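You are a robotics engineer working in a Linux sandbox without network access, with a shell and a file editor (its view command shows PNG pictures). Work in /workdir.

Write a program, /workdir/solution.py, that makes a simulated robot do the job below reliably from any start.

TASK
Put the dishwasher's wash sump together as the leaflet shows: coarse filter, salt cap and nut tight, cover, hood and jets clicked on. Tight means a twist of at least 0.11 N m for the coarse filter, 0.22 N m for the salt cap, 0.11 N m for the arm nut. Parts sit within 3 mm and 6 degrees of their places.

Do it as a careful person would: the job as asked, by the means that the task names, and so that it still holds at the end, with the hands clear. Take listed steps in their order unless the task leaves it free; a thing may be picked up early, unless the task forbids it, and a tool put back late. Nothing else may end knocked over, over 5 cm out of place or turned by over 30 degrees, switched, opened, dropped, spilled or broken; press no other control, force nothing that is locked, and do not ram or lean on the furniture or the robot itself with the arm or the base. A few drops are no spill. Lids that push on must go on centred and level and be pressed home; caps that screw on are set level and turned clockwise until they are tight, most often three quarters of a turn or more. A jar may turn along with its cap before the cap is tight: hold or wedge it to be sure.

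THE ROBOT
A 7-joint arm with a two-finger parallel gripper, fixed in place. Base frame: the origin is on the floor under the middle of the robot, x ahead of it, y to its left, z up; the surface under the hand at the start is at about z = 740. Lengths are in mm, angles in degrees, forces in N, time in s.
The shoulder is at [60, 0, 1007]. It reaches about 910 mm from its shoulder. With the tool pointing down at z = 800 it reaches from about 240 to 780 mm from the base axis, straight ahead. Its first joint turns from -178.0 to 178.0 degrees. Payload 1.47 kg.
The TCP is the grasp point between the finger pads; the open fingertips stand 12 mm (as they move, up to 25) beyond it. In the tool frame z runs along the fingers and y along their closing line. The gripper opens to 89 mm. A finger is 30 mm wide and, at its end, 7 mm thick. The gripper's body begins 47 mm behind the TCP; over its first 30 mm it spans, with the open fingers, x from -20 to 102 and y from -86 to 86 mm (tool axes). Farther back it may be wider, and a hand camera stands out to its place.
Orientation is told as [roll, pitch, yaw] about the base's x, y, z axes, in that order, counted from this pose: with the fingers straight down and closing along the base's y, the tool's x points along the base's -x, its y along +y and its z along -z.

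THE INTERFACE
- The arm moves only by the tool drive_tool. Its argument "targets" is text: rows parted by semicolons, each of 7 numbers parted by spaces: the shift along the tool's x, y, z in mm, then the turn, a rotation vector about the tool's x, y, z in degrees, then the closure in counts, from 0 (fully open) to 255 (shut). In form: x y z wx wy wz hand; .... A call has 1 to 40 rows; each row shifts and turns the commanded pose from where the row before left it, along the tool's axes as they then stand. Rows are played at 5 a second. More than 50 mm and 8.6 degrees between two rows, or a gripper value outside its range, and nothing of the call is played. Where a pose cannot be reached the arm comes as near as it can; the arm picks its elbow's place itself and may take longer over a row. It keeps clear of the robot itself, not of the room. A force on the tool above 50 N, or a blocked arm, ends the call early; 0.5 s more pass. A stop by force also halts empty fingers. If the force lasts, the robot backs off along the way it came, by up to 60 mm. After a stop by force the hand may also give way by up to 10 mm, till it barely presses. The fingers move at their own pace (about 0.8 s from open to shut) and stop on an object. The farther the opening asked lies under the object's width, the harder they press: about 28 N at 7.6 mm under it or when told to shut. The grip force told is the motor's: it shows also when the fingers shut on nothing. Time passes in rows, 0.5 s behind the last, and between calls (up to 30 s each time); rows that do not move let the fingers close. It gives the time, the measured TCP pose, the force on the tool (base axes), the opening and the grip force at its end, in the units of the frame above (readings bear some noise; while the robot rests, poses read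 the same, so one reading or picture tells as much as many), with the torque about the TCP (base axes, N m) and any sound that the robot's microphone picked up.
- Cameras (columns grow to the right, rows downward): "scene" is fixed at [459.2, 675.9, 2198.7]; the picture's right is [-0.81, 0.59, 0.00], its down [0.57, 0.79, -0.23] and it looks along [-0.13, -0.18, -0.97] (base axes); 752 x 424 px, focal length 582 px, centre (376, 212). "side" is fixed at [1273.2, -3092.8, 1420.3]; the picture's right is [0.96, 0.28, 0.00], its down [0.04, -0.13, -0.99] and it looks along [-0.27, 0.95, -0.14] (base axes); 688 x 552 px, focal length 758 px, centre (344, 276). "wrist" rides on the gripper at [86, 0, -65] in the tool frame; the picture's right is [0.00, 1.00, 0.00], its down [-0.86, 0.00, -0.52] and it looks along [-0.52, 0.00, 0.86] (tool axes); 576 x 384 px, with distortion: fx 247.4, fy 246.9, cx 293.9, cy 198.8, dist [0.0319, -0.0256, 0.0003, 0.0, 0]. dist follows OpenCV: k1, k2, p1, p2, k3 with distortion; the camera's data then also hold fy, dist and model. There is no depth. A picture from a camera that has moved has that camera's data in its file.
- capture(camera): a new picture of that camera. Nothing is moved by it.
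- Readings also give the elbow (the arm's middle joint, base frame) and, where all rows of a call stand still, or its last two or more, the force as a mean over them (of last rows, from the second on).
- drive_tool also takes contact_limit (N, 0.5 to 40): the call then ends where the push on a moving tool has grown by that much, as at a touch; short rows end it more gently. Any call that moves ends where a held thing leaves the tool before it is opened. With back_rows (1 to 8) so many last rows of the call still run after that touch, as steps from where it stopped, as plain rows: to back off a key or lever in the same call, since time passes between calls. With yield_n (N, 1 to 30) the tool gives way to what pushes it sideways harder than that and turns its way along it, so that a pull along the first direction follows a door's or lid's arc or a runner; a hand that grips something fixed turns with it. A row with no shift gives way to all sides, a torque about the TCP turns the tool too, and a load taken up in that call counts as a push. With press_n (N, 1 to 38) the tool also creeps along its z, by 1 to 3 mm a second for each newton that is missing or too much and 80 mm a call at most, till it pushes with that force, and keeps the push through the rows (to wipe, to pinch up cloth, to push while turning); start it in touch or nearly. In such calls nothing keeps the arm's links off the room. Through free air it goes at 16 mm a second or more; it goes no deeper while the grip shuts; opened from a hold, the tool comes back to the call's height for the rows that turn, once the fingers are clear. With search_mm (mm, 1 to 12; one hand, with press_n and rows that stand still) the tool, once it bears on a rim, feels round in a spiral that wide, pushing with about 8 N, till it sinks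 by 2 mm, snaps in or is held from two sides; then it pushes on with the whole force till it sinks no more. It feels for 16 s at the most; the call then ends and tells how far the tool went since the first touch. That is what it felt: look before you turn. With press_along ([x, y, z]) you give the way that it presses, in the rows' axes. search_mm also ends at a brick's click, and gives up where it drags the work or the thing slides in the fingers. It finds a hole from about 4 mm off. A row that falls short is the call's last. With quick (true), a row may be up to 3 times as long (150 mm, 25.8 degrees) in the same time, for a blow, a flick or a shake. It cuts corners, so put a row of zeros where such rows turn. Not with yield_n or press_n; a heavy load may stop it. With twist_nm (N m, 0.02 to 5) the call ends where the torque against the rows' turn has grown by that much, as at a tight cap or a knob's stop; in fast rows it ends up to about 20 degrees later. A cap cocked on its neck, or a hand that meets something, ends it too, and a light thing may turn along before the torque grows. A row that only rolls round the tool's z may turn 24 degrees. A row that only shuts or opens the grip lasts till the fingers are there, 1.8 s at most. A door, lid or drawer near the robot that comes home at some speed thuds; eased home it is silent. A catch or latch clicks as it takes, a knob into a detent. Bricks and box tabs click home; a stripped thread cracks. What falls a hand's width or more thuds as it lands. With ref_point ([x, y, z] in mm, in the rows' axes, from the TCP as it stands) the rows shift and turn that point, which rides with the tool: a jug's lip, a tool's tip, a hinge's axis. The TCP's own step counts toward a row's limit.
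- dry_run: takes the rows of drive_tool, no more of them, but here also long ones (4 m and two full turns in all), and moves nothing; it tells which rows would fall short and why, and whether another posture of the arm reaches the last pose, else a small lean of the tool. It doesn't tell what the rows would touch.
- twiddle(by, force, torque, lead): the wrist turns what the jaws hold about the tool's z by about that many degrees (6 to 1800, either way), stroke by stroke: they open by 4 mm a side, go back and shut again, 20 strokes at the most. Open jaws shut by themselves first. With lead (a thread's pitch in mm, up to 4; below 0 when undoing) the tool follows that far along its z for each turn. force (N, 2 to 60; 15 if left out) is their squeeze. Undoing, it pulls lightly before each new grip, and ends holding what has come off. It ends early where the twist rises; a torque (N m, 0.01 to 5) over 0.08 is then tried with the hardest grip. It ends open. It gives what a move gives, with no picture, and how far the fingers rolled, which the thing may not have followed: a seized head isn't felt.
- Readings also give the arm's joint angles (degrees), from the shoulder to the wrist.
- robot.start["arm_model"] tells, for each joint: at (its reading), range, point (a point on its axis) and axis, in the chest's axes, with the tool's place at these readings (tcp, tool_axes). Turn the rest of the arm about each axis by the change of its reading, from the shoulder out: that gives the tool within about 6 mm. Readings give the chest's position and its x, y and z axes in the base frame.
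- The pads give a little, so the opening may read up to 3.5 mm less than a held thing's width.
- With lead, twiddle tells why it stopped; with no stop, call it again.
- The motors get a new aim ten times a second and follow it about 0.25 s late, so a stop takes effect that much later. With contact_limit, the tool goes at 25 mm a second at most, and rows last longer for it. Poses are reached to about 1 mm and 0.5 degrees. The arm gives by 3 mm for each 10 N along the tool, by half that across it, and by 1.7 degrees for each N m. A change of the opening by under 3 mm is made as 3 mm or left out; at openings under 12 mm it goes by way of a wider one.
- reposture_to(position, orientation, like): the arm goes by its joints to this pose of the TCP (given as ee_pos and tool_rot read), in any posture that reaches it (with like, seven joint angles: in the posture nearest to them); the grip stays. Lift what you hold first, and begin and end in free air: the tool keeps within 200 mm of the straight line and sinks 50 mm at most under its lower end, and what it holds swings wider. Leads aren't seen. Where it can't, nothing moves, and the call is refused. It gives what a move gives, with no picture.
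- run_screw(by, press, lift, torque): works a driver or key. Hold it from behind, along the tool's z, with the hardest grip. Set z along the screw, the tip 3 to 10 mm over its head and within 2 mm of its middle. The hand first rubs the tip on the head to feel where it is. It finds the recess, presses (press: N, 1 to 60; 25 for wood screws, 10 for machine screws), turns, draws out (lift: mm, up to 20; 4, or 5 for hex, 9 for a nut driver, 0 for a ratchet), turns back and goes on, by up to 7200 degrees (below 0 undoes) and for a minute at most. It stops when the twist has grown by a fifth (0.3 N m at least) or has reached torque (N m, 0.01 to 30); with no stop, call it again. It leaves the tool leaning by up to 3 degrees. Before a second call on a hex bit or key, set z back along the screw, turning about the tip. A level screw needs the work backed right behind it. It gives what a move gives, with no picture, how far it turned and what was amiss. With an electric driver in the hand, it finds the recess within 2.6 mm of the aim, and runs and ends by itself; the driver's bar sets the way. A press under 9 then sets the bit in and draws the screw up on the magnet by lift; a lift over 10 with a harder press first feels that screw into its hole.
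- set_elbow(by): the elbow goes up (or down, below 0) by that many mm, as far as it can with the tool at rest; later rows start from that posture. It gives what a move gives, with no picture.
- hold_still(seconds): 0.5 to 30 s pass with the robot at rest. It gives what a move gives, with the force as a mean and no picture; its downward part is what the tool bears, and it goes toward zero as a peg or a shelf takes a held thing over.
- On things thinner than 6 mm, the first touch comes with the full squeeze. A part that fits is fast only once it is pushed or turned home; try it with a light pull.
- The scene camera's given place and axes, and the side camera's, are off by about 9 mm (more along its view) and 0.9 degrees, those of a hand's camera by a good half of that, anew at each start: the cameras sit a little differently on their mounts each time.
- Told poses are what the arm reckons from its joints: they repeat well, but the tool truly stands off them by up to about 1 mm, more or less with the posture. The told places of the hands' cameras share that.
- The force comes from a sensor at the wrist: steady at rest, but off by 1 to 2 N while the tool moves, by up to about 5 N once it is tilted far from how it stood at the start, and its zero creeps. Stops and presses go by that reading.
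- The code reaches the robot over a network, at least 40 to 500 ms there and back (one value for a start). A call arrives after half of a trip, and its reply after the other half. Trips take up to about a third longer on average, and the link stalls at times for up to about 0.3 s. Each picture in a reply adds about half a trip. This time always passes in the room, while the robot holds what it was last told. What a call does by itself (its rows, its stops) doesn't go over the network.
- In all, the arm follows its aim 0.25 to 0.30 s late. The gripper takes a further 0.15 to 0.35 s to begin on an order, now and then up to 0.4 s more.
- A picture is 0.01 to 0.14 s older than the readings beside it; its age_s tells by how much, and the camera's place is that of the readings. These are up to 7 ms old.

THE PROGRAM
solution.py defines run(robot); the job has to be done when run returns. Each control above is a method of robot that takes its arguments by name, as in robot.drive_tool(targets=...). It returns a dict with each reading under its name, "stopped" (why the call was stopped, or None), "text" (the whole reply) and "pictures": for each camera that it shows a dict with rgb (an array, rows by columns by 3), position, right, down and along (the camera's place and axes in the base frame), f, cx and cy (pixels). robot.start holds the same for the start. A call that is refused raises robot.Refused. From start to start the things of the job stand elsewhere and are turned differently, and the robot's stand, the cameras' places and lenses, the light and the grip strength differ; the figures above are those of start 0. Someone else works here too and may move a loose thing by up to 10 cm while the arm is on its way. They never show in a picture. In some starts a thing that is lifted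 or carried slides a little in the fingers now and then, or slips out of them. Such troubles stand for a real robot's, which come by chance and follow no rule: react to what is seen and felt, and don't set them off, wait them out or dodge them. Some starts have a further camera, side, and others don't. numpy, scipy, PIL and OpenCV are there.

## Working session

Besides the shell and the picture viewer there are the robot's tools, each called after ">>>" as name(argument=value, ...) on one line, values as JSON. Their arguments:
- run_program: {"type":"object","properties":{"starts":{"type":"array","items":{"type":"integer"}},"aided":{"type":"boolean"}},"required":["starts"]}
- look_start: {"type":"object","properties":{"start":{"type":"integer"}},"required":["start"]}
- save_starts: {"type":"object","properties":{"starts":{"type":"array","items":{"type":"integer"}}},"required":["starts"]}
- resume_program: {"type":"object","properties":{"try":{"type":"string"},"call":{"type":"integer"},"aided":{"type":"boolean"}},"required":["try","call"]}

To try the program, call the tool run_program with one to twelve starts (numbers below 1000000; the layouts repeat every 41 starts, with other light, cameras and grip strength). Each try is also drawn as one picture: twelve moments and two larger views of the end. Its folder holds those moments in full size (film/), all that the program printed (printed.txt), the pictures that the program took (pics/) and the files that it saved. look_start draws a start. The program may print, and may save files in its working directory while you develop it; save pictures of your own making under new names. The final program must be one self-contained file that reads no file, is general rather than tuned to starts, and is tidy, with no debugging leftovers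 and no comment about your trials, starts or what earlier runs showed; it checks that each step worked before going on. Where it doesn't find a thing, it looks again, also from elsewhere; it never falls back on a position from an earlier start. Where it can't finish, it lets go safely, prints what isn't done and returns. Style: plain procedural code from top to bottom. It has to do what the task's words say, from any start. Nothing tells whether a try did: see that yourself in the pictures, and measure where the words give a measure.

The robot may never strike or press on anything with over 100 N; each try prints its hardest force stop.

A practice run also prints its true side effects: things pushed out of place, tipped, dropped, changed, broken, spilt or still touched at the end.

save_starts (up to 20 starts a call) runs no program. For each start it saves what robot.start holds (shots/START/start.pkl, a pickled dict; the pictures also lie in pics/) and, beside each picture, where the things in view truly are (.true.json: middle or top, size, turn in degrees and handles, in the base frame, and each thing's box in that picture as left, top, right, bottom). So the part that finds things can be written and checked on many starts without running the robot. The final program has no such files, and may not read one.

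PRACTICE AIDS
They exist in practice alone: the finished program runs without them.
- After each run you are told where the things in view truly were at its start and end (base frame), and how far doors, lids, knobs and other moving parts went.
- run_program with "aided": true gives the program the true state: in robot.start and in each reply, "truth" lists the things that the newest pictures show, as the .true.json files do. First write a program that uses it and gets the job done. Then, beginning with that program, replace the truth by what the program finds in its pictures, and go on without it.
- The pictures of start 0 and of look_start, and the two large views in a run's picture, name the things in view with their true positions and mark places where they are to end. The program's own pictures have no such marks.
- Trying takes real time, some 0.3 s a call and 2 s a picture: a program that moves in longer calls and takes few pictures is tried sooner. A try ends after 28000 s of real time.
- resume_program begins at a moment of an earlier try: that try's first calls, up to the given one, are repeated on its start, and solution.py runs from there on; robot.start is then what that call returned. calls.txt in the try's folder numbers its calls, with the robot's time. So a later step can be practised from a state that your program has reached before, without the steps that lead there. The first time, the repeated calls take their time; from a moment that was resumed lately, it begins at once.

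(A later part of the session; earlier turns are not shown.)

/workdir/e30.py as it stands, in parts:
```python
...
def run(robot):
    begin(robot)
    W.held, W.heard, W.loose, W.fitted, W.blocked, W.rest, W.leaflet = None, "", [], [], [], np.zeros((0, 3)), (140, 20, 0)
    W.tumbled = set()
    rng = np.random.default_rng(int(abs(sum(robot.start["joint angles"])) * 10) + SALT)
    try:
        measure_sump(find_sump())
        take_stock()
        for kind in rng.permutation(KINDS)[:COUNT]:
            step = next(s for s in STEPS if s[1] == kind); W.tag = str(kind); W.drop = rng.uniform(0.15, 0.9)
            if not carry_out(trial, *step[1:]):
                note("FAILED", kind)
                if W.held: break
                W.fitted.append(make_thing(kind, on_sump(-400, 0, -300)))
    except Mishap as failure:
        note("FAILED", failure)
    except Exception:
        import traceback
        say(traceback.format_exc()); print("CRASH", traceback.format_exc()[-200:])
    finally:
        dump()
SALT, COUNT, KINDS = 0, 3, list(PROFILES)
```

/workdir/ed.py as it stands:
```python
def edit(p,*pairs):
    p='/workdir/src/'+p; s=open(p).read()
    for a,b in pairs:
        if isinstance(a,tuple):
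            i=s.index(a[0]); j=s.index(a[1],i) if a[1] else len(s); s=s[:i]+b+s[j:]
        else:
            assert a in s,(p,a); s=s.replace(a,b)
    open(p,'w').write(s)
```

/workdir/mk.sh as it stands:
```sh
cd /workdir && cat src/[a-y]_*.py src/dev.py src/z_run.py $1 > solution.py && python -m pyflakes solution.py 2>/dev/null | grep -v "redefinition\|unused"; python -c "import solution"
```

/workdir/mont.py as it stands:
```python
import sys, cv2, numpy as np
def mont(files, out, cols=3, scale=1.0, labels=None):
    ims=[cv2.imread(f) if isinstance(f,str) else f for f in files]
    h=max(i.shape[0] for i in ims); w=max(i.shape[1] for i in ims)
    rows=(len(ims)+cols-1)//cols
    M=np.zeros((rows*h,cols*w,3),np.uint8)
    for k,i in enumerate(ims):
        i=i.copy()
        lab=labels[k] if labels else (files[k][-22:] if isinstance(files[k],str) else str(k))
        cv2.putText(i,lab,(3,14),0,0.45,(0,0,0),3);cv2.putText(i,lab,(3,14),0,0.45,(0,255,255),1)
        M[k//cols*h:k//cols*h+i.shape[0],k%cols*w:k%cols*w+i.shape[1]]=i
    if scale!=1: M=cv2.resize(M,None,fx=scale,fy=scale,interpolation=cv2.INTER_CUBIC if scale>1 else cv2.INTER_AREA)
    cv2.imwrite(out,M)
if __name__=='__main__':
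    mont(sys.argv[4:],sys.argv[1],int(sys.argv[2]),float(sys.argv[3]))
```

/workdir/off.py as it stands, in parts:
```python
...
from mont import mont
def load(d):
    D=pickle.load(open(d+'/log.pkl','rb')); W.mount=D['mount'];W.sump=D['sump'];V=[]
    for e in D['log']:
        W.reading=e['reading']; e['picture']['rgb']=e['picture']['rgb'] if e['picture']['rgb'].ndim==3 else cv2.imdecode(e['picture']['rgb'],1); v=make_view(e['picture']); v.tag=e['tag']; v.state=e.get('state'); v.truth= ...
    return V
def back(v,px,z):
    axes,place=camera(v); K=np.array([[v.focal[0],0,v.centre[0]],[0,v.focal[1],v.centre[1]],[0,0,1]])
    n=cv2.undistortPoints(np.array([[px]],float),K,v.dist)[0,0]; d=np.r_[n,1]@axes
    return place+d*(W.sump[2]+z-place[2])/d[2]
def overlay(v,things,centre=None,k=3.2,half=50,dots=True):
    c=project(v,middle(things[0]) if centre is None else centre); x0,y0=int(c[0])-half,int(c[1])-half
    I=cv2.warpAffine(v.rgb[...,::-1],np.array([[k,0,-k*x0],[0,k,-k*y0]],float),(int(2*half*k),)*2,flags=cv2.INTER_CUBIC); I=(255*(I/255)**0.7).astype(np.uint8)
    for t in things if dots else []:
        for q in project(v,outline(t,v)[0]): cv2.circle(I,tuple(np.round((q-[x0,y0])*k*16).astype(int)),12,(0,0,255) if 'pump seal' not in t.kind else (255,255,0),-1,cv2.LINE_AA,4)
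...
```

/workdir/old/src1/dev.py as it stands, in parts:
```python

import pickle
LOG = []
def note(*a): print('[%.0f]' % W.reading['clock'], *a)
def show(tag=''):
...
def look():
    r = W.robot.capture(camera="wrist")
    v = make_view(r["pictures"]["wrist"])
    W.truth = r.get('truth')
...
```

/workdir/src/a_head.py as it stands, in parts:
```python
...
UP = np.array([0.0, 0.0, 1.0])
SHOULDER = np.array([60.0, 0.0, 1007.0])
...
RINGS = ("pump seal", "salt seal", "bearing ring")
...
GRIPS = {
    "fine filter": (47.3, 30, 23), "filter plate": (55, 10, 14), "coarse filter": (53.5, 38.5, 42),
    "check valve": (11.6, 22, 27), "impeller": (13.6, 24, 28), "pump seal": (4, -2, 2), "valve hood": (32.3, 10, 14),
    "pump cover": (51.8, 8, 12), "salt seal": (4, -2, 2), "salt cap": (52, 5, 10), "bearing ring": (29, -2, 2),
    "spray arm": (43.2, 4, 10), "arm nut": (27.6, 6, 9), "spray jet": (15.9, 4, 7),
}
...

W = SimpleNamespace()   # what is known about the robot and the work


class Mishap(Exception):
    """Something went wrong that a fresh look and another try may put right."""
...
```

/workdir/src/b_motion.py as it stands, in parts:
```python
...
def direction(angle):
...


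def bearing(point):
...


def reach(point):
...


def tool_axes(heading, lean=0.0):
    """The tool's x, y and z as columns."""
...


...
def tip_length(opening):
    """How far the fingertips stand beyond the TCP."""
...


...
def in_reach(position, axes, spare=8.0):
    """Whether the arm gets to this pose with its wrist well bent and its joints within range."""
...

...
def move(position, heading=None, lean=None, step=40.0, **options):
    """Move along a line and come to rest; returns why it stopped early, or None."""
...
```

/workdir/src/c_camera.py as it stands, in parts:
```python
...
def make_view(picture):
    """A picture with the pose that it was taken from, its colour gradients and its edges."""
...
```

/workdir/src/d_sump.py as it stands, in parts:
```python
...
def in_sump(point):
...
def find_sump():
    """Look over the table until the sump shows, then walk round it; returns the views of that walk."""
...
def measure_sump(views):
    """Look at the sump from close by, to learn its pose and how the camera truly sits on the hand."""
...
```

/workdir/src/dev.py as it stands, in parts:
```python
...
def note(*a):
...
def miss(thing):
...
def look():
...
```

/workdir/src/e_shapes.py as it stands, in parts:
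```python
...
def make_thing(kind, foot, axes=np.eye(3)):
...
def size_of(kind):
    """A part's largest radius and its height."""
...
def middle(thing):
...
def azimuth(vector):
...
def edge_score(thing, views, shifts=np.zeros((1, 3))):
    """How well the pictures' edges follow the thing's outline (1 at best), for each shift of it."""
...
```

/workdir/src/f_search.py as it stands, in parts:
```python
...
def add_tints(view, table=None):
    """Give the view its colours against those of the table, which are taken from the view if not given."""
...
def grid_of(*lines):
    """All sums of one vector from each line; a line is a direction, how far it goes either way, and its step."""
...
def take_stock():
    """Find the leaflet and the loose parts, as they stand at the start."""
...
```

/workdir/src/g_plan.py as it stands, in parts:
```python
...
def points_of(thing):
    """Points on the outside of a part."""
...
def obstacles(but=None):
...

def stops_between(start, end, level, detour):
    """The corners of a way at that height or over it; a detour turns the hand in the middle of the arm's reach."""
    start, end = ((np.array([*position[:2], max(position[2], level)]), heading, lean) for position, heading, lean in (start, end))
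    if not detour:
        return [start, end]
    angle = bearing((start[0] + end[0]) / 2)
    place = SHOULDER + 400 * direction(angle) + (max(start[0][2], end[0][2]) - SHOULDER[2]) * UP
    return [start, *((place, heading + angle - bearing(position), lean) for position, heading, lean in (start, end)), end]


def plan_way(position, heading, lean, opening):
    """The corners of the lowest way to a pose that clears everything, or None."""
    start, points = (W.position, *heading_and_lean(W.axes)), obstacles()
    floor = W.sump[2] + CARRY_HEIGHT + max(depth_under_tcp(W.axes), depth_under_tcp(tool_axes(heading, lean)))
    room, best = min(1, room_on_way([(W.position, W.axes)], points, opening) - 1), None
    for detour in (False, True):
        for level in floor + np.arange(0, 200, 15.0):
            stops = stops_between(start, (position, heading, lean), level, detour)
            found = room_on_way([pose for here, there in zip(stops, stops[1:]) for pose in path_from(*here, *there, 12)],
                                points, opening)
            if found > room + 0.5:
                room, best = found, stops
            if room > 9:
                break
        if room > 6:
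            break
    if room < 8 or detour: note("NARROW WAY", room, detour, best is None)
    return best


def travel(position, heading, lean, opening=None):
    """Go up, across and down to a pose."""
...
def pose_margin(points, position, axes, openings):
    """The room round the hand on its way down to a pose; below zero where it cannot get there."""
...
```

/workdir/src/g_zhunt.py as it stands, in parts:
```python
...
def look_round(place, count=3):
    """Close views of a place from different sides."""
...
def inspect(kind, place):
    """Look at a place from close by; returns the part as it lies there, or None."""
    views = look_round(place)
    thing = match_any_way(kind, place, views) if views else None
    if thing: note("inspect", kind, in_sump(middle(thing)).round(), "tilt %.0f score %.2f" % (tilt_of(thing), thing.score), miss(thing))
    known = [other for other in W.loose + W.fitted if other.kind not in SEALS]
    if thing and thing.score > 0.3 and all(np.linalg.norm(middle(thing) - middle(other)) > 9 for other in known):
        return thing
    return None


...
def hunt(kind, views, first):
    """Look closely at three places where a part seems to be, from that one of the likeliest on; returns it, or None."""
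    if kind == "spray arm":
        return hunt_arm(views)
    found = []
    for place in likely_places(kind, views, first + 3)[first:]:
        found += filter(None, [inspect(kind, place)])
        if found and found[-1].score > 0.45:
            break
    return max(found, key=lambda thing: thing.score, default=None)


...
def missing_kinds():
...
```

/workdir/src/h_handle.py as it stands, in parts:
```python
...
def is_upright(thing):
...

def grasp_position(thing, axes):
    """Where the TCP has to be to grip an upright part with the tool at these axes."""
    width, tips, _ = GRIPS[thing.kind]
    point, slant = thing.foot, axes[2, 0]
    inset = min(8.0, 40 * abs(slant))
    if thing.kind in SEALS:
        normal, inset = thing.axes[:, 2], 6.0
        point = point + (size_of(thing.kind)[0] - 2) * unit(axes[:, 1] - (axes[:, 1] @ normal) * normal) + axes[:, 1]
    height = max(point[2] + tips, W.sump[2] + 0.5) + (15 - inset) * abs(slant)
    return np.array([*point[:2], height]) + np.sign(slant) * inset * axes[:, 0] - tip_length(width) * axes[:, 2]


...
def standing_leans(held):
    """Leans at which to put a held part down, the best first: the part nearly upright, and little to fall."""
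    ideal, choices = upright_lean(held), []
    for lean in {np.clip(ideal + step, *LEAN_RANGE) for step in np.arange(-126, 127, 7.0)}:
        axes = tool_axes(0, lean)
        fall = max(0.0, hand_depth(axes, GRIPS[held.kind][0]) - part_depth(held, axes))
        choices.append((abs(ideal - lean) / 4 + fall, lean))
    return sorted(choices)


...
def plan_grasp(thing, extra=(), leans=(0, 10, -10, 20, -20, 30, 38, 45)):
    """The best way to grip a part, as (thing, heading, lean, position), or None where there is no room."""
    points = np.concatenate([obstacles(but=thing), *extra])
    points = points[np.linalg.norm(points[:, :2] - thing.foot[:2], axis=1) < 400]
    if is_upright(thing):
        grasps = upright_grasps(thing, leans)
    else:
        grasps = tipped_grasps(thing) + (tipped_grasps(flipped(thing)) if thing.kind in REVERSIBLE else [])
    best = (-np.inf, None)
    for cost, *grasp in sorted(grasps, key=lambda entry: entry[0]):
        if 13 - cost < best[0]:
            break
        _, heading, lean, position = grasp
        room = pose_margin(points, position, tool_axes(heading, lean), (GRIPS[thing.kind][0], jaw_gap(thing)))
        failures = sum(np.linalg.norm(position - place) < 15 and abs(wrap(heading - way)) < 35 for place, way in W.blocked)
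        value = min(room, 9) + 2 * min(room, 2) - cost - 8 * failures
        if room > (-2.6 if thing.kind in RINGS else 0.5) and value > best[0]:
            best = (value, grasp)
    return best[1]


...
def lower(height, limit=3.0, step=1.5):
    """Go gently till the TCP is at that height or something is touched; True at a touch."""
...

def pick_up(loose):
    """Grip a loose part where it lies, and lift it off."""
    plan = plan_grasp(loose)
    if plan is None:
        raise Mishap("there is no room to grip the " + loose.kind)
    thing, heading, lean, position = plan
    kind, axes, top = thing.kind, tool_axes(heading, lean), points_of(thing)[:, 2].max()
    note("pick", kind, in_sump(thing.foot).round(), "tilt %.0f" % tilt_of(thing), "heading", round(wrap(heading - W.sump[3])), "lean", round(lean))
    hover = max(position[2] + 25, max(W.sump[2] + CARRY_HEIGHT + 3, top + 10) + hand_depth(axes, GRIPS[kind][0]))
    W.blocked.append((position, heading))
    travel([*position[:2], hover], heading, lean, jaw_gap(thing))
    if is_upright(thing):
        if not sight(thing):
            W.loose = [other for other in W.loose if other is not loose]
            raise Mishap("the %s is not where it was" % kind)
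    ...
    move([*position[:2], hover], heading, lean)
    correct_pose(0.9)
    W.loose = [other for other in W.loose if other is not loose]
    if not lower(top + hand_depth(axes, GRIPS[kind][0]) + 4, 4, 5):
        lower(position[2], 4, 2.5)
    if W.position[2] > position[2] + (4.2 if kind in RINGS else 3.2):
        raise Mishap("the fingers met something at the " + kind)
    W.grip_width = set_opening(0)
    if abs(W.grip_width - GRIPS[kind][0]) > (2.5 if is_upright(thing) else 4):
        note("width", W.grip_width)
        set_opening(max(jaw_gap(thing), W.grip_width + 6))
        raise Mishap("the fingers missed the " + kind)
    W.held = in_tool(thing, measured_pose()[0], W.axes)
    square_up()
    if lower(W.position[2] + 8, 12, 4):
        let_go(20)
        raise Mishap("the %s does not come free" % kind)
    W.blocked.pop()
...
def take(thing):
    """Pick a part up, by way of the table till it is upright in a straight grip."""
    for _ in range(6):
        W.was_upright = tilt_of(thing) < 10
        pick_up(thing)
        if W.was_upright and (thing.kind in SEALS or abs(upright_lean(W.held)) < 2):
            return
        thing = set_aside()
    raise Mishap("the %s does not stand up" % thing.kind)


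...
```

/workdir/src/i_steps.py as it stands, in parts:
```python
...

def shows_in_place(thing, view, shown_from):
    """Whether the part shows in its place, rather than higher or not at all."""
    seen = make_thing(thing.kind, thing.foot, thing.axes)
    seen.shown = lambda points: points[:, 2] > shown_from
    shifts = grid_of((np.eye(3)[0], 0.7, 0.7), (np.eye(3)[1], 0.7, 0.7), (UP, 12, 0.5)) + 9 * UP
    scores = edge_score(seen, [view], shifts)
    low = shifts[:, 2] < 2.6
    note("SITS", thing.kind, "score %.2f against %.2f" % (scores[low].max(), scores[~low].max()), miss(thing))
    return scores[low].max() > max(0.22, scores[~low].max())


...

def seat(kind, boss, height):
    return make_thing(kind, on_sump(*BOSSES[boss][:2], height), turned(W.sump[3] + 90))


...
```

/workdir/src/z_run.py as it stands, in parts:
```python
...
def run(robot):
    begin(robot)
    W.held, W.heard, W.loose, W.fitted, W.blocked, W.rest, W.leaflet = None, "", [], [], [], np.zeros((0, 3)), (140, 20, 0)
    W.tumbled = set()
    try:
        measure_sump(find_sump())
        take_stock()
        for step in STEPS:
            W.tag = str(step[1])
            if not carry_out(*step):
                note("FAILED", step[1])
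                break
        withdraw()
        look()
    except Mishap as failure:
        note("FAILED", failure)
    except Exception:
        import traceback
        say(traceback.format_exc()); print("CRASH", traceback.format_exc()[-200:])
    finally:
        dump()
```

```bash
cd /workdir; f(){ grep -v "sump\|leaflet\|in hand\|heard" runs/029_start$1/notes.txt | cut -c1-170; }; echo == 0; f 0 | head -24; echo == 2; f 2 | sed -n '/pick bearing/,$p' | head -24; echo == 4; f 4 | sed -n '/pick pump seal/,$p' | head -40; echo == 6; f 6 | head -14; echo == 8; f 8 | sed -n '/pick pump cover/,$p' | head -75
```

```text
== 0
[97] pick check valve [  -9. -151.    0.] tilt 0 heading -10 lean 0
[129] sight check valve 0.62 TRUE[-0.4 -0.8  0. ] t0
[142] DROPPED check valve [-48. -84. 107.]
[145] LOST the check valve slipped out of the fingers
[177] missing ['check valve'] {'check valve'}
[177]   likely [  -4. -100.    9.] 0.152 TRUE[ 1.  -5.9 12. ] t90
[177]   likely [ 88. 196.  45.] 0.113 TRUE[ 145.4 -280.2  -24. ] t90
[177]   likely [104. 220.  21.] 0.075 TRUE[ 151.1 -308.5   -0. ] t90
[193]   flip 0.43 0.19
[193] inspect check valve [  -7. -105.   21.] tilt 90 score 0.43 TRUE[-0.3 -0.4  0.2] t90
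[219]   flip 0.30 0.21
[219] inspect check valve [ 98. 189.  46.] tilt 135 score 0.30 TRUE[ 133.5 -281.9  -25.1] t90
[219] NARROW WAY 10 True False
[249]   flip 0.25 0.19
[249] inspect check valve [105. 210.  30.] tilt 113 score 0.25 TRUE[ 143.3 -301.5   -9.4] t90
[249] pick check valve [ -17. -117.   21.] tilt 90 heading -128 lean 14
[276] width 16.8
[278] LOST the fingers missed the check valve
[307] missing ['check valve'] {'check valve'}
[307]   likely [  -4. -100.    9.] 0.151 TRUE[ 1.  -5.9 12. ] t90
[307]   likely [ 88. 196.  45.] 0.113 TRUE[ 145.4 -280.2  -24. ] t90
[307]   likely [104. 220.  21.] 0.075 TRUE[ 151.1 -308.5   -0. ] t90
[323]   flip 0.40 0.16
[323] inspect check valve [  -7. -105.   21.] tilt 90 score 0.40 TRUE[-0.8 -0.5  0.4] t90
== 2
[424] pick bearing ring [ -66. -247.    9.] tilt 0 heading 8 lean 0
[430] sight bearing ring 0.83 
[443] DROPPED bearing ring [ 34. -17. 157.]
[446] LOST the bearing ring slipped out of the fingers
[476] missing ['bearing ring'] {'salt seal', 'bearing ring', 'coarse filter'}
[476]   likely [   4. -136.    8.] 0.351 
[476]   likely [ -64. -248.   14.] 0.173 
[476]   likely [  28. -144.    2.] 0.126 
[491] inspect bearing ring [   8. -137.    2.] tilt 0 score 0.79 
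[491] pick bearing ring [   8. -137.    0.] tilt 0 heading 62 lean 0
[498] sight bearing ring 0.86 
[504] LOST the fingers met something at the bearing ring
[536] missing ['bearing ring'] {'salt seal', 'bearing ring', 'coarse filter'}
[536]   likely [   4. -136.    8.] 0.349 
[536]   likely [ -64. -248.   14.] 0.174 
[536]   likely [  28. -144.    2.] 0.123 
[554] inspect bearing ring [   8. -137.    2.] tilt 0 score 0.76 
[554] pick bearing ring [   8. -137.    0.] tilt 0 heading -118 lean 0
[563] sight bearing ring 0.81 
[568] LOST the fingers met something at the bearing ring
[598] missing ['bearing ring'] {'salt seal', 'bearing ring', 'coarse filter'}
[598]   likely [   4. -136.    8.] 0.342 
[598]   likely [ -64. -248.   14.] 0.169 
[598]   likely [  28. -144.    2.] 0.124 
== 4
[388] pick pump seal [ 115. -247.    9.] tilt 0 heading 26 lean 35
[396] sight pump seal 0.81 TRUE[ 0.7 -0.6  0.2] t0
[410] DROPPED pump seal [-42. -53. 133.]
[413] LOST the pump seal slipped out of the fingers
[447] missing ['pump seal'] {'pump seal', 'salt seal'}
[447]   likely [  20. -268.    2.] 0.032 
[447]   likely [ 136. -244.    8.] 0.029 
[447]   likely [ 100. -252.    8.] 0.028 
[468] inspect pump seal [  12. -247.   22.] tilt 54 score 0.15 TRUE[442.7  95.8 -18.4] t176
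[496] inspect pump seal [ 113. -252.   25.] tilt 66 score 0.21 TRUE[367.8  27.7 -21. ] t176
[522] inspect pump seal [  71. -253.   27.] tilt 89 score 0.32 
[522] pick pump seal [  70. -251.   27.] tilt 91 heading -78 lean 27
[541] set aside pump seal [ 139. -170.   28.] heading 100 lean 55 of 118
[590] inspect pump seal [ 118. -172.   21.] tilt 47 score 0.15 TRUE[421.6 -32.5 -16.7] t176
[590] LOST the pump seal did not stay where it was put
[628] missing ['pump seal'] {'pump seal', 'salt seal'}
[628]   likely [  20. -268.    2.] 0.032 
[628]   likely [ 100. -252.    8.] 0.028 
[628]   likely [ 136. -244.    8.] 0.028 
[648] inspect pump seal [  24. -244.   20.] tilt 45 score 0.14 TRUE[436.5  85.5 -16.1] t176
[670] inspect pump seal [  71. -253.   27.] tilt 90 score 0.33 
[695] inspect pump seal [ 122. -247.   26.] tilt 77 score 0.20 TRUE[365.1  17.8 -22.3] t176
[695] pick pump seal [  71. -251.   27.] tilt 90 heading -78 lean 27
[719] set aside pump seal [ 127. -110.   25.] heading 48 lean 62 of 118
[729] ELBOW [135.0, -46.2, -90.1, 123.4, 16.9, 21.0, -77.9]
[742] NARROW WAY 10 True False
[785] inspect pump seal [121. -93.  22.] tilt 53 score 0.17 
[785] LOST the pump seal did not stay where it was put
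[819] missing ['pump seal'] {'pump seal', 'salt seal'}
[819]   likely [  20. -268.    2.] 0.031 
[819]   likely [ 136. -244.    8.] 0.029 
[819]   likely [ 100. -252.    8.] 0.028 
[840] inspect pump seal [  19. -246.   20.] tilt 45 score 0.16 TRUE[438.9  90.  -16.2] t176
[868] inspect pump seal [ 114. -251.   25.] tilt 67 score 0.20 TRUE[368.2  25.8 -21.2] t176
[894] inspect pump seal [  71. -253.   27.] tilt 89 score 0.32 
[894] pick pump seal [  71. -251.   27.] tilt 91 heading -78 lean 27
[913] set aside pump seal [ 138. -170.   28.] heading 100 lean 55 of 118
[963] inspect pump seal [ 115. -178.   21.] tilt 47 score 0.10 TRUE[419.2 -26.6 -16.7] t176
[963] LOST the pump seal did not stay where it was put
[995] missing ['pump seal'] {'pump seal', 'salt seal'}
== 6
[111] pick impeller [-164.  296.    0.] tilt 0 heading 15 lean 0
[145] sight impeller 0.6 TRUE[ 2.4 -0.3  0. ] t0
[159] DROPPED impeller [-101.  127.  109.]
[162] LOST the impeller slipped out of the fingers
[196] missing ['impeller'] {'impeller'}
[196]   likely [-80. 132.  17.] 0.338 TRUE[ 2.8 -4.2 -4. ] t113
[196]   likely [-60. 100.  53.] 0.158 TRUE[-34.    4.2 -40. ] t113
[196]   likely [-112.  144.   17.] 0.107 TRUE[33.9 10.  -4. ] t113
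[214]   flip 0.42 -0.02
[214] inspect impeller [-81. 129.  14.] tilt 111 score 0.42 TRUE[ 1.  -1.6 -1.1] t113
[237]   flip 0.30 0.09
[237] inspect impeller [-62.  82.  43.] tilt 129 score 0.30 TRUE[-44.7  18.3 -30.3] t113
[259]   flip 0.30 0.08
[259] inspect impeller [-101.  149.   26.] tilt 65 score 0.30 TRUE[ 29.8  -0.9 -13.4] t113
== 8
[251] pick pump cover [  3. 289.   0.] tilt 0 heading 160 lean 0
[255] sight pump cover 0.62 TRUE[1. 0. 0.] t0
[274] DROPPED pump cover [-45. -27. 105.]
[277] LOST the pump cover slipped out of the fingers
[311] missing ['check valve', 'pump cover'] {'check valve', 'pump cover', 'spray arm'}
[311]   likely [-44. 304.   9.] 0.271 
[311]   likely [-20. 288.  15.] 0.165 
[311]   likely [-44. 272.  27.] 0.127 
[322] NARROW WAY 10 True False
[330]   flip 0.20 0.15
[330] inspect check valve [-54. 307.  16.] tilt 146 score 0.20 
[348] NARROW WAY 10 True False
[357]   flip 0.16 0.12
[357] inspect check valve [-28. 289.  29.] tilt 34 score 0.16 
[357] NARROW WAY 10 True False
[379] NARROW WAY 7.628963037408334 False False
[386]   flip 0.22 0.16
[386] inspect check valve [-50. 257.  25.] tilt 136 score 0.22 
[386]   likely [-36. 300.  13.] 0.247 TRUE[  1.3 -13.8   5. ] t166
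[386]   likely [-36. 260.  37.] 0.168 TRUE[-27.   14.5 -19. ] t166
[386]   likely [ -0. 284.  25.] 0.139 TRUE[-35.5 -28.   -7. ] t166
[405] NARROW WAY 10 True False
[415]   flip 0.74 0.63
[415] inspect pump cover [-45. 289.  18.] tilt 167 score 0.74 TRUE[ 0.  0. -0.] t166
[415] pick pump cover [-42. 291.  31.] tilt 167 heading -176 lean -35
[415] NARROW WAY 10 True False
[437] set aside pump cover [ 130. -158.   28.] heading 102 lean 62 of 133
[481]   flip 0.17 0.13
[481] inspect pump cover [ 127. -122.   35.] tilt 80 score 0.17 TRUE[-35.   10.2 -21.8] t180
[481] LOST the pump cover did not stay where it was put
[510] missing ['check valve', 'pump cover'] {'check valve', 'pump cover', 'spray arm'}
[510]   likely [ 84. -88.  21.] 0.27 
[510]   likely [132. -84.  15.] 0.183 
[510]   likely [ 100. -112.   15.] 0.156 
[527]   flip 0.30 0.20
[527] inspect check valve [ 92. -85.  23.] tilt 139 score 0.30 
[546]   flip 0.31 0.22
[546] inspect check valve [117. -89.  17.] tilt 48 score 0.31 
[564]   flip 0.22 0.23
[564] inspect check valve [103. -95.  20.] tilt 54 score 0.23 
[564]   likely [ 108. -104.   25.] 0.18 TRUE[ -9.3  10.8 -12. ] t180
[564]   likely [ 80. -76.  31.] 0.119 TRUE[ 30.3  10.8 -18. ] t180
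[564]   likely [124. -68.  31.] 0.082 TRUE[  4.8 -26.  -18. ] t180
[588]   flip 0.68 0.54
[588] inspect pump cover [109. -89.  13.] tilt 180 score 0.68 TRUE[ 0.7 -0.8  0. ] t180
[588] pick pump cover [109. -89.  26.] tilt 180 heading -56 lean -35
[617] set aside pump cover [ -12. -300.   37.] heading -131 lean 62 of 145
[649]   flip 0.19 0.27
[649] inspect pump cover [ -49. -332.   25.] tilt 142 score 0.27 TRUE[  8.   -8.8 -11.6] t180
[649] LOST the pump cover did not stay where it was put
[686] missing ['check valve', 'pump cover'] {'check valve', 'pump cover', 'spray arm'}
[686]   likely [ -72. -336.   15.] 0.225 
[686]   likely [ -28. -340.    9.] 0.18 
[686]   likely [ -44. -316.    9.] 0.148 
[708]   flip 0.24 0.16
[708] inspect check valve [ -64. -336.   23.] tilt 28 score 0.24 
[730]   flip 0.23 0.15
[730] inspect check valve [ -46. -344.   15.] tilt 60 score 0.23 
[751]   flip 0.22 0.15
[751] inspect check valve [ -39. -333.   20.] tilt 144 score 0.22 
[751]   likely [ -56. -332.   13.] 0.212 TRUE[13.2 -4.   0. ] t180
[751]   likely [ -80. -364.   13.] 0.143 TRUE[ 7.5 35.5  0. ] t180
[751]   likely [ -20. -348.   13.] 0.134 TRUE[-23.5 -18.2   0. ] t180
[774]   flip 0.79 0.66
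[774] inspect pump cover [ -49. -344.   13.] tilt 180 score 0.79 TRUE[ 0.4 -0.5  0. ] t180
[774] pick pump cover [ -49. -344.   26.] tilt 180 heading 95 lean -28
[790] set aside pump cover [ -42. -307.   34.] heading -148 lean 62 of 152
[824]   flip 0.74 0.54
[824] inspect pump cover [ -55. -315.   26.] tilt 91 score 0.74 TRUE[ 0.3 -1.  -0.2] t90
[824] pick pump cover [ -44. -308.   26.] tilt 91 heading 21 lean 62
[846] set aside pump cover [ 146. -163.   27.] heading -65 lean -29 of -29
[876]   flip 0.79 0.44
[876] inspect pump cover [ 142. -148.   13.] tilt 0 score 0.79 TRUE[ 0.3 -0.9  0. ] t0
[876] pick pump cover [ 142. -148.    0.] tilt 0 heading 26 lean 0
[882] sight pump cover 0.75 TRUE[-0.1 -0.5  0. ] t0
```

```bash
cd /workdir; grep -h "inspect" runs/029_start*/notes.txt | awk '{k=$3" "$4; if ($4 ~ /^\[/) k=$3; for(i=1;i<=NF;i++) if($i=="score") s=$(i+1); match($0,/TRUE\[[^]]*\]/); t=substr($0,RSTART+5,RLENGTH-6); n=split(t,a," "); e=RSTART? sqrt(a[1]^2+a[2]^2+a[3]^2):-1; tag=(e<0)?"?":(e<4?"ok":"bad"); r[k" "tag]=r[k" "tag]" "s} END{for(k in r) print k":"r[k]}' | sort | cut -c1-200; sed -n 3,22p runs/029_start8/notes.txt | cut -c1-200; grep -n "" runs/029_start2/calls.txt | grep -B1 -A3 " 50[0-4]\.[0-9]" | cut -c1-260 | head -20
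cat > x2.py <<'EOF'
from off import *
import off
ims=[]
for s,tag,n in ((2,'bearing ring sight',1),(6,'impeller look_round',0),(6,'impeller look_round',1),(0,'check valve look_round',0),(8,'spray arm look_down',4),(8,'spray arm look_down',5)):
    V=load('runs/029_start%d'%s); ims.append([v for v in V if v.tag==tag][n].rgb[...,::-1].copy())
mont(ims,'v/a.png',3,1.0,['']*6)
EOF
python x2.py
```

```text
Shell command timed out.
Tool interaction exceeded 880.0 seconds.
```

```bash

```

```text
(no output)
```

```bash
cd /workdir; ls -la runs/029_start2 | head; ps aux --sort=-%cpu | head -5 | cut -c1-200; free -g; df -h . | tail -1
```

```text
total 42324
drwxr-xr-x  4 agent agent     4096 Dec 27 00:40 .
drwxr-xr-x 79 agent agent     4096 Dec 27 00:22 ..
-rw-r--r--  1 agent agent     8508 Jan  1  1970 calls.txt
drwxr-xr-x  2 agent agent     4096 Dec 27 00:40 film
-rw-r--r--  1 agent agent  1339511 Jan  1  1970 film.png
-rw-r--r--  1 agent agent 41849564 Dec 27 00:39 log.pkl
-rw-r--r--  1 agent agent     4596 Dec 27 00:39 notes.txt
drwxr-xr-x  2 agent agent    12288 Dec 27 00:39 pics
-rw-r--r--  1 agent agent      504 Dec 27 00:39 printed.txt
USER       PID %CPU %MEM    VSZ   RSS TTY      STAT START   TIME COMMAND
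root        51  3.4  0.0      0     0 ?        S    Dec26  13:24 [kswapd0]
root         1  0.5  0.3  67060 12716 ?        S<Ll Dec26   2:00 /process_api --firecracker-init --addr 0.0.0.0:2024 --max-ws-buffer-size 32768 --block-local-connections --log-vsock-port 5002 --contro
root      5781  0.1  0.0      0     0 ?        I    00:16   0:06 [kworker/0:2-virtio_vsock]
               total        used        free      shared  buff/cache   available
Mem:               3           0           3           0           0           3
Swap:              0           0           0
/dev/vda        252G  4.4G   77G   6% /
```

```bash
cd /workdir; python - <<'EOF'
s=open('off.py').read()
a=s.index('def load'); b=s.index('def back')
s=s[:a]+'''def load(d):
    D=pickle.load(open(d+'/log.pkl','rb')); W.mount=D['mount'];W.sump=D['sump']
    return [SimpleNamespace(e=e,tag=e['tag'],state=e.get('state'),truth=e['truth'],clock=e['reading']['clock'],index=i) for i,e in enumerate(D['log'])]
def full(x):
    e=x.e; W.reading=e['reading']; p=dict(e['picture']); p['rgb']=cv2.imdecode(p['rgb'],1); v=make_view(p)
    v.tag,v.state,v.truth,v.clock,v.index=x.tag,x.state,x.truth,x.clock,x.index
    return add_tints(v,x.state.get('table') if 'look_down' not in x.tag else None)
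def restore(x):
    import copy
    for k,y in copy.deepcopy(x.state).items():
        if k not in ('mount','sump'): setattr(W,k,y)
    W.reading=x.e['reading']; W.truth=x.truth
'''+s[b:]
open('off.py','w').write(s)
EOF
cat > sc.py <<'EOF'
import sys,re,glob,collections,numpy as np
r=collections.defaultdict(list)
for f in sorted(glob.glob(sys.argv[1]+'/notes.txt')):
    for l in open(f):
        m=re.search(r'inspect ([a-z ]+) \[.*score (\S+) ?(?:TRUE\[(.*)\])?',l)
        if m: r[m[1],'?' if not m[3] else 'ok' if np.linalg.norm([float(x) for x in m[3].split()])<4 else 'bad'].append(m[2][1:])
for k in sorted(r): print(*k,*sorted(set(r[k])))
EOF
python sc.py 'runs/029_start*'; sed -n 3,22p runs/029_start8/notes.txt | cut -c1-200; grep " 50[0-4]\.[0-9]" runs/029_start2/calls.txt | cut -c1-260 | head
cat > x2.py <<'EOF'
from off import *
import off
ims=[]
for s,tag,n in ((2,'bearing ring sight',1),(6,'impeller look_round',0),(6,'impeller look_round',1),(0,'check valve look_round',0),(8,'spray arm look_down',4),(8,' look_down',4)):
    V=load('runs/029_start%d'%s); ims.append(full([v for v in V if v.tag==tag][n]).rgb[...,::-1].copy())
mont(ims,'v/a.png',3,1.0,['']*6)
EOF
timeout 100 python x2.py
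```

```text
arm ok .29 .70
arm nut ok .66
bearing ring ? .76 .77 .78 .79
bearing ring ok .82 .84
check valve ? .08 .09 .10 .13 .16 .20 .22 .23 .24 .25 .27 .30 .31 .32 .33
check valve bad .24 .25 .26 .27 .28 .29 .30 .31 .34
check valve ok .40 .41 .42 .43 .48
coarse filter ? .64 .65
coarse filter bad .19
coarse filter ok .52 .58 .61 .62 .66 .68 .72 .74
filter plate ok .67 .70 .73
fine filter ok .65 .71 .76 .77
impeller ? .24
impeller bad .30 .37 .44
impeller ok .42 .48
pump cover bad .17 .27
pump cover ok .68 .74 .79
pump seal ? .17 .32 .33
pump seal bad .10 .14 .15 .16 .20 .21
salt cap ok .76
salt seal ? .82
salt seal ok .81 .82 .83 .84 .85 .86
spray jet ok .48 .58 .72 .73
[20] sump score (0.7774401, array([316., 404., 740.,  44.]))
[83] sump [313.44 398.28 740.    45.04] mount [ 0.48 -0.15  0.36  0.94  1.17 -2.87] agreement 0.7604166666666666
[111] leaflet (217.5, -13.0, 7.0) [('impeller', [145.0, 125.0, 0.0], 0.43)] 16
[111] pick spray arm [-129.   11.    0.] tilt 0 heading 93 lean 0
[144] sight spray arm 0.56 TRUE[ 0.6 -1.1  0. ] t0 y93
[157] DROPPED spray arm [ 35. -16. 160.]
[160] LOST the spray arm slipped out of the fingers
[192] missing ['check valve', 'spray arm'] {'spray arm'}
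[221] inspect arm [-179.   17.    9.] tilt 0 score 0.70 TRUE[-0.1 -0.6  0. ] t0 y64
[221] pick spray arm [-179.   17.    0.] tilt 0 heading 64 lean 0
[226] sight spray arm 0.61 TRUE[-0.3 -0.9  0. ] t0 y64
[239] in hand 0.30 -> 0.30 False [0. 0. 0.] tilt 0 43.2 TRUE[ 0.6 -0.1  0.6] t0 y91 TRUE[ 0.6 -0.1  0.6] t0 y91
[239] set aside spray arm [-160.  -15.   28.] heading 91 lean 0 of 0
[251] RECOVERED spray arm [([-160.0, -15.0, 12.0], 0)]
[251] pick pump cover [  3. 289.   0.] tilt 0 heading 160 lean 0
[255] sight pump cover 0.62 TRUE[1. 0. 0.] t0
[274] DROPPED pump cover [-45. -27. 105.]
[277] LOST the pump cover slipped out of the fingers
[311] missing ['check valve', 'pump cover'] {'check valve', 'pump cover', 'spray arm'}
[311]   likely [-44. 304.   9.] 0.271 
248 500.0 s drive_tool
249 501.2 s drive_tool
250 504.4 s drive_tool
```

View /workdir/v/a.png

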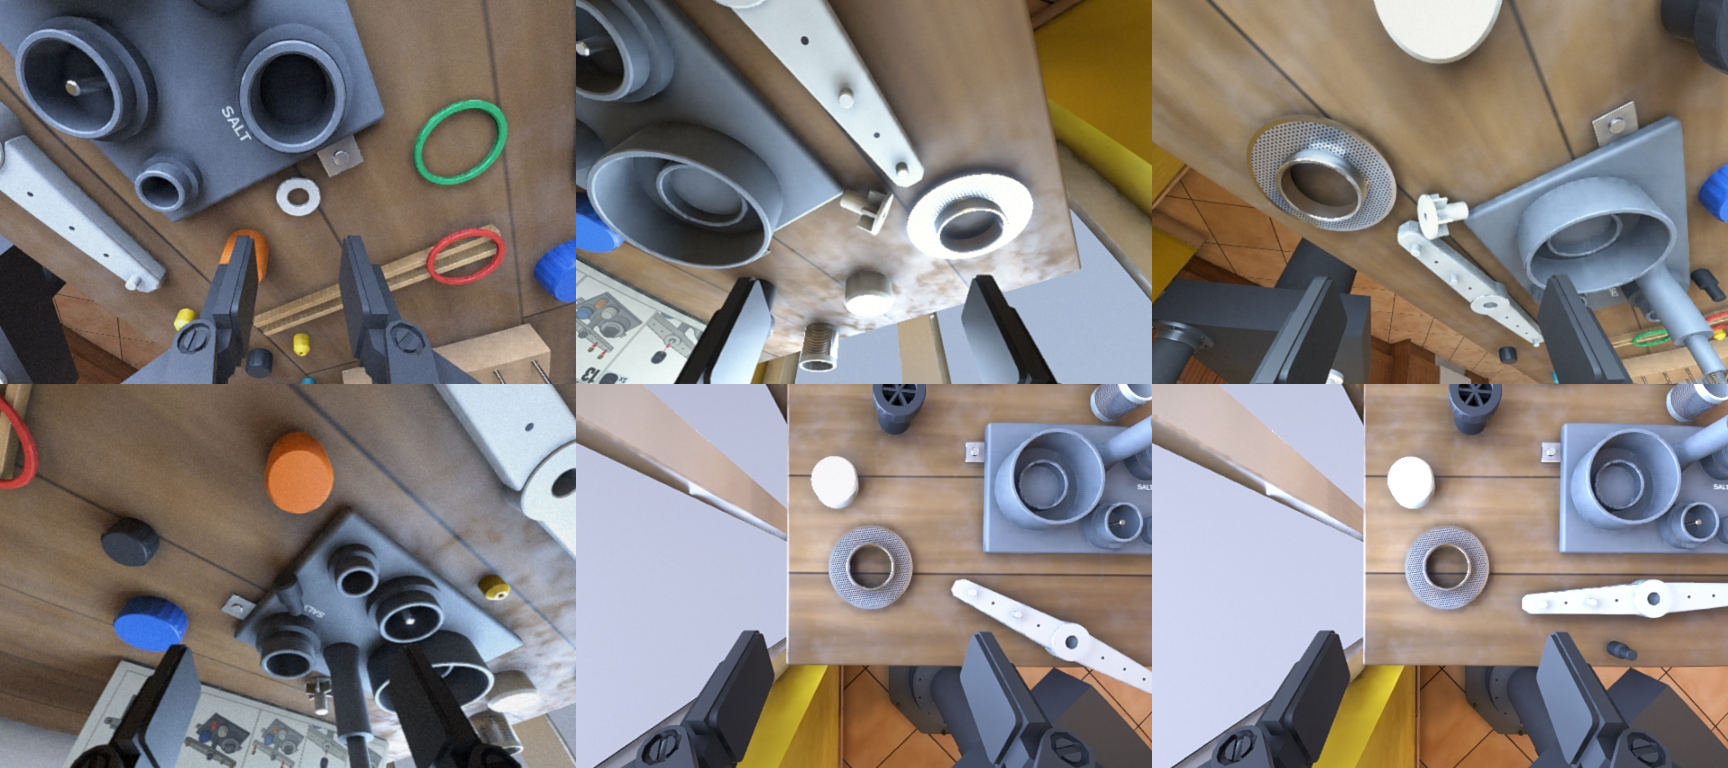

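```bash
cd /workdir; grep -H -B2 "SHORT\|ELBOW\|REFUSED\|STOP" runs/029_start*/notes.txt | cut -c14-200 | head -50; echo; grep -h "pick.*tilt [1-9]\|set aside.*of" runs/029_start[13570]*/notes.txt | grep -v "lean 0 of 0" | cut -c1-120 | head -60
```

```text
t1/notes.txt-[578] sight salt seal 0.78 TRUE[1.2 0.6 0.2] t175
t1/notes.txt-[586] NARROW WAY 2 True False
t1/notes.txt:[589] SHORT [ 25.  -56.   -0.3] [48.0, 72.1, -4.2, 20.7, -14.2, 119.7, 148.8]
t1/notes.txt:[590] SHORT [ 23.8 -54.6  -0.4] [48.1, 72.5, -4.1, 19.9, -14.3, 120.1, 148.9]
t1/notes.txt:[591] SHORT [ 21.6 -53.1  -1.2] [48.4, 71.1, -3.8, 22.7, -14.2, 119.0, 149.6]

t1/notes.txt-[594] set aside salt seal [ -27. -245.   29.] heading -157 lean 33 of 40
t1/notes.txt-[594] NARROW WAY 10 True False
t1/notes.txt:[597] SHORT [ -1.3  -2.  -14. ] [47.9, 18.4, -7.4, 108.2, -12.7, 87.2, 158.8]

t3/notes.txt-[11] sump score (0.6369572, array([452.,  62., 740.,   0.]))
t3/notes.txt-[78] sump [453.63  59.87 740.     0.23] mount [ 0.14  0.24  0.16  3.11 -5.73 -5.55] agreement 0.7305555555555555
t3/notes.txt:[86] REFUSED

t3/notes.txt-[159] DROPPED fine filter [ -0.  55. 125.]
t3/notes.txt-[162] LOST the fine filter slipped out of the fingers
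t3/notes.txt:[176] REFUSED

t3/notes.txt-[316] DROPPED coarse filter [ -1.  55. 132.]
t3/notes.txt-[320] LOST the coarse filter slipped out of the fingers
t3/notes.txt:[333] REFUSED

t3/notes.txt-[360]   likely [-28. 144.  30.] 0.071 TRUE[32.   5.2 -5.8] t78
t3/notes.txt-[360]   likely [-96. 252.  24.] 0.055 TRUE[ 100.4 -102.5    0.2] t78
t3/notes.txt:[371] ELBOW [-18.5, 0.1, 43.5, 140.1, 10.6, 32.0, 138.0]

t3/notes.txt-[383] pick coarse filter [-18. 141.  19.] tilt 77 heading 10 lean -28
t3/notes.txt-[405] set aside coarse filter [102. 198.  63.] heading -18 lean 49 of 49
t3/notes.txt:[413] STOP stopped in row 7: the held thing left the tool; the commanded pose is  40.0 [554.8, 258.2, 831.5] [0.4, 0.0, -0.2]

t3/notes.txt-[433] inspect coarse filter [ 89. 172.  38.] tilt 46 score 0.19 TRUE[ -1.5 -19.2 -13.9] t78
t3/notes.txt-[433] LOST the coarse filter did not stay where it was put
t3/notes.txt:[450] REFUSED

t3/notes.txt-[614] DROPPED impeller [-32. 138. 108.]
t3/notes.txt-[617] LOST the impeller slipped out of the fingers
t3/notes.txt:[630] REFUSED

t4/notes.txt-[695] pick pump seal [  71. -251.   27.] tilt 90 heading -78 lean 27
t4/notes.txt-[719] set aside pump seal [ 127. -110.   25.] heading 48 lean 62 of 118
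t4/notes.txt:[729] ELBOW [135.0, -46.2, -90.1, 123.4, 16.9, 21.0, -77.9]

[249] pick check valve [ -17. -117.   21.] tilt 90 heading -128 lean 14
[375] pick check valve [ -16. -118.   21.] tilt 90 heading -127 lean 14
[502] pick check valve [ -15. -118.   21.] tilt 90 heading -128 lean 14
[630] pick check valve [ -15. -118.   21.] tilt 91 heading -128 lean 14
[759] pick check valve [ -15. -119.   21.] tilt 91 heading -129 lean 14
[863] pick fine filter [ 49. 207.  24.] tilt 89 heading 104 lean -7
[882] set aside fine filter [  96. -264.   46.] heading -101 lean 62 of 82
[298] pick spray jet [  20. -131.   16.] tilt 180 heading 37 lean 55
[322] set aside spray jet [  18. -244.   28.] heading 40 lean -13 of -125
[356] pick spray jet [   5. -245.   13.] tilt 120 heading -43 lean -14
[371] set aside spray jet [ -29. -302.   26.] heading -132 lean 62 of 106
[404] pick spray jet [ -35. -319.    8.] tilt 87 heading 139 lean -14
[421] set aside spray jet [ -42. -316.   26.] heading -134 lean 62 of 72
[567] pick salt seal [   5. -170.   11.] tilt 5 heading -152 lean 35
[594] set aside salt seal [ -27. -245.   29.] heading -157 lean 33 of 40
[643] set aside salt seal [ -12. -290.   29.] heading 23 lean 15 of 29
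[427] pick coarse filter [ 50. 182.  19.] tilt 78 heading 107 lean -7
[449] set aside coarse filter [-11. 206.  61.] heading 74 lean 62 of 71
[220] pick fine filter [-25. 161.  24.] tilt 90 heading 70 lean -21
[240] set aside fine filter [-20. 185.  33.] heading -28 lean 62 of 69
[383] pick coarse filter [-18. 141.  19.] tilt 77 heading 10 lean -28
[405] set aside coarse filter [102. 198.  63.] heading -18 lean 49 of 49
[493] pick coarse filter [100. 173.  19.] tilt 78 heading -121 lean -14
[518] set aside coarse filter [127. 169.  48.] heading 100 lean 62 of 64
[671] pick impeller [-29. 189.  45.] tilt 1 heading 64 lean 0
[693] set aside impeller [140. -30.  49.] heading -117 lean 1 of 1
[309] set aside salt seal [ -16. -298.   30.] heading 92 lean 19 of 33
[412] pick coarse filter [163. -70.  48.] tilt 180 heading -125 lean -21
[446] set aside coarse filter [140. -25.  27.] heading -88 lean 62 of 159
[476] pick coarse filter [140.   1.  19.] tilt 78 heading -89 lean -35
[507] set aside coarse filter [140. -22.  51.] heading -88 lean 43 of 43
[341] set aside check valve [  64. -303.   49.] heading -85 lean 45 of 45
[462] pick filter plate [-32. 129.  22.] tilt 32 heading 116 lean -28
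[484] set aside filter plate [-115.  269.   31.] heading 114 lean 4 of 4
```

```bash
cd /workdir; python - <<'EOF'
from ed import edit
edit('g_plan.py',
(('def stops_between','def plan_way'),'''def lifted(position, heading, lean, level):
    """The pose straight over this one at that height, or as near under it as the arm gets."""
    for height in np.arange(level, position[2], -10.0):
        if height < position[2] + 60 or in_reach(np.array([*position[:2], height]), tool_axes(heading, lean), 3):
            return np.array([*position[:2], height]), heading, lean
    return position, heading, lean


def stops_between(start, end, level, detour):
    """The corners of a way at that height or over it; a detour turns the hand in the middle of the arm's reach."""
    start, end = lifted(*start, level), lifted(*end, level)
    if not detour:
        return [start, end]
    angle = bearing((start[0] + end[0]) / 2)
    place = SHOULDER + 400 * direction(angle) + (max(start[0][2], end[0][2], level) - SHOULDER[2]) * UP
    return [start, *((place, heading + angle - bearing(position), lean) for position, heading, lean in (start, end)), end]


'''))
edit('g_zhunt.py',
("thing.score > 0.3 and all","thing.score > 0.36 and all"),
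("found[-1].score > 0.45","found[-1].score > 0.4"))
edit('h_handle.py',
('''        choices.append((abs(ideal - lean) / 4 + fall, lean))
''','''        tilt = abs(ideal - lean)
        choices.append(((tilt / 4 if tilt < 30 else 12 + abs(tilt - 90) / 3) + fall, lean))
'''),
('the best first: the part nearly upright, and little to fall.','the best first: nearly upright or else on its side, with little to fall.'),
('''        if room > (-2.6 if thing.kind in RINGS else 0.5) and value > best[0]:''','''        if room > (-2.6 if on_rest(thing) else 0.5) and value > best[0]:'''),
('''def grasp_position''','''def on_rest(thing):
    return thing.kind in RINGS and cKDTree(W.rest).query(thing.foot)[0] < 15


def grasp_position'''),
('''    if plan is None:
        raise Mishap("there is no room to grip the " + loose.kind)
''','''    if plan is None:
        drag(loose)
        raise Mishap("there was no room to grip the " + loose.kind)
'''),
('''def pick_up(loose):''','''def drag(thing):
    """Draw a part out of a tight corner, with the shut fingertips on its top."""
    own, points = points_of(thing), obstacles(but=thing)
    points = points[np.linalg.norm(points[:, :2] - thing.foot[:2], axis=1) < 400]
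    tree, tops = cKDTree(points), own[own[:, 2] > own[:, 2].max() - 1.5]

    def freedom(way):
        u, v, _ = in_sump(own + way).T
        gaps = [min(tree.query(own + share * way)[0].min(), 25 * share) for share in (0.15, 0.4, 0.7, 1)]
        return sum(gaps) - 99 * (u.min() < -195 or v.max() > 330)

    for way in sorted((45 * direction(angle) for angle in range(0, 360, 15)), key=freedom, reverse=True)[:8]:
        contact = tops[(tops @ way).argmax()]
        poses = [(contact - tool_axes(heading, lean) @ [-13 * np.sign(lean), 0, tip_length(0)], heading, lean)
                 for lean in (0, 20, -20) for heading in bearing(contact) + np.arange(-150, 151, 15.0)]
        rooms = [min(pose_margin(points, position + share * way, tool_axes(heading, lean), [0]) for share in (0, 0.5, 1))
                 - abs(lean) / 10 for position, heading, lean in poses]
        if max(rooms) > 1:
            position, heading, lean = poses[np.argmax(rooms)]
            note("drag", thing.kind, in_sump(contact).round(), round(azimuth(way) - W.sump[3]), lean, max(rooms))
            travel(position + 20 * UP, heading, lean, 0)
            W.loose = [other for other in W.loose if other is not thing]
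            W.tumbled.add(thing.kind)
            if lower(position[2] - 4, 3):
                move(W.position + way - 0.7 * UP, step=4, contact_limit=12)
            lower(W.position[2] + 25, 12, 5)
            return


def pick_up(loose):'''),
('''    if abs(W.grip_width - GRIPS[kind][0]) > (2.5 if is_upright(thing) else 4):
''','''    width = GRIPS[kind][0]
    if not width - 2.5 < W.grip_width < (width + 2.5 if is_upright(thing) else 2 * size_of(kind)[0] + 3):
'''))
edit('i_steps.py',
(('def shows_in_place','def seat'),'''def shows_in_place(thing, views, shown_from):
    """Whether the part shows in its place, rather than higher or not at all."""
    seen = make_thing(thing.kind, thing.foot, thing.axes)
    seen.shown = lambda points: points[:, 2] > shown_from
    shifts = grid_of((np.eye(3)[0], 0.7, 0.7), (np.eye(3)[1], 0.7, 0.7), (UP, 12, 0.5)) + 9 * UP
    scores = edge_score(seen, views, shifts)
    low = shifts[:, 2] < 2.6
    note("SITS", thing.kind, "score %.2f against %.2f" % (scores[low].max(), scores[~low].max()), miss(thing))
    return scores[low].max() > max(0.2, scores[~low].max())


def confirm(thing, shown_from=-1.0):
    """Make sure that a part sits in its place, if need be by looks from other sides."""
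    views = [look()]
    if not (shows_in_place(thing, views, shown_from)
            or shows_in_place(thing, views + look_round(middle(thing)), shown_from)):
        W.tumbled.add(thing.kind)
        raise Mishap("the %s does not sit in its place" % thing.kind)


'''))
edit('z_run.py',("range(6)","range(10)"))
s=open('e30.py').read()
s=s.replace('''                W.fitted.append(make_thing''','''                W.loose = [t for t in W.loose if t.kind != kind or kind == "spray jet"]
                if kind in missing_kinds(): W.fitted.append(make_thing''').replace("SALT, COUNT, KINDS = 0,","SALT, COUNT, KINDS = 1,")
s=s.replace('''        measure_sump(find_sump())
        take_stock()''','''        measure_sump(find_sump())
        take_stock(); globals()["TRIES"] = 5''')
open('e30.py','w').write(s)
edit('z_run.py',("range(10)","range(TRIES)"))
edit('a_head.py',("\nW = Simple","TRIES = 10              # for each step\n\nW = Simple"))
EOF
sed -n 68,78p src/a_head.py; sh mk.sh e30.py; python - <<'EOF'
import numpy as np
from scipy.spatial import cKDTree
print(cKDTree(np.zeros((0,3))).query(np.zeros(3)))
EOF
```

```text
    "pump cover": (51.8, 8, 12), "salt seal": (4, -2, 2), "salt cap": (52, 5, 10), "bearing ring": (29, -2, 2),
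    "spray arm": (43.2, 4, 10), "arm nut": (27.6, 6, 9), "spray jet": (15.9, 4, 7),
}
LEAN_RANGE = (-35.0, 62.0)      # beyond it the camera or the wrist would meet the table
SEALS = ("pump seal", "salt seal")
SEAL_LEAN = 35.0        # a soft seal is pinched by its wall, with a corner of the fingers
CARRY_HEIGHT = 58.0     # clears every loose part, wherever it has been put
TRIES = 10              # for each step

W = SimpleNamespace()   # what is known about the robot and the work

(inf, 0)
```

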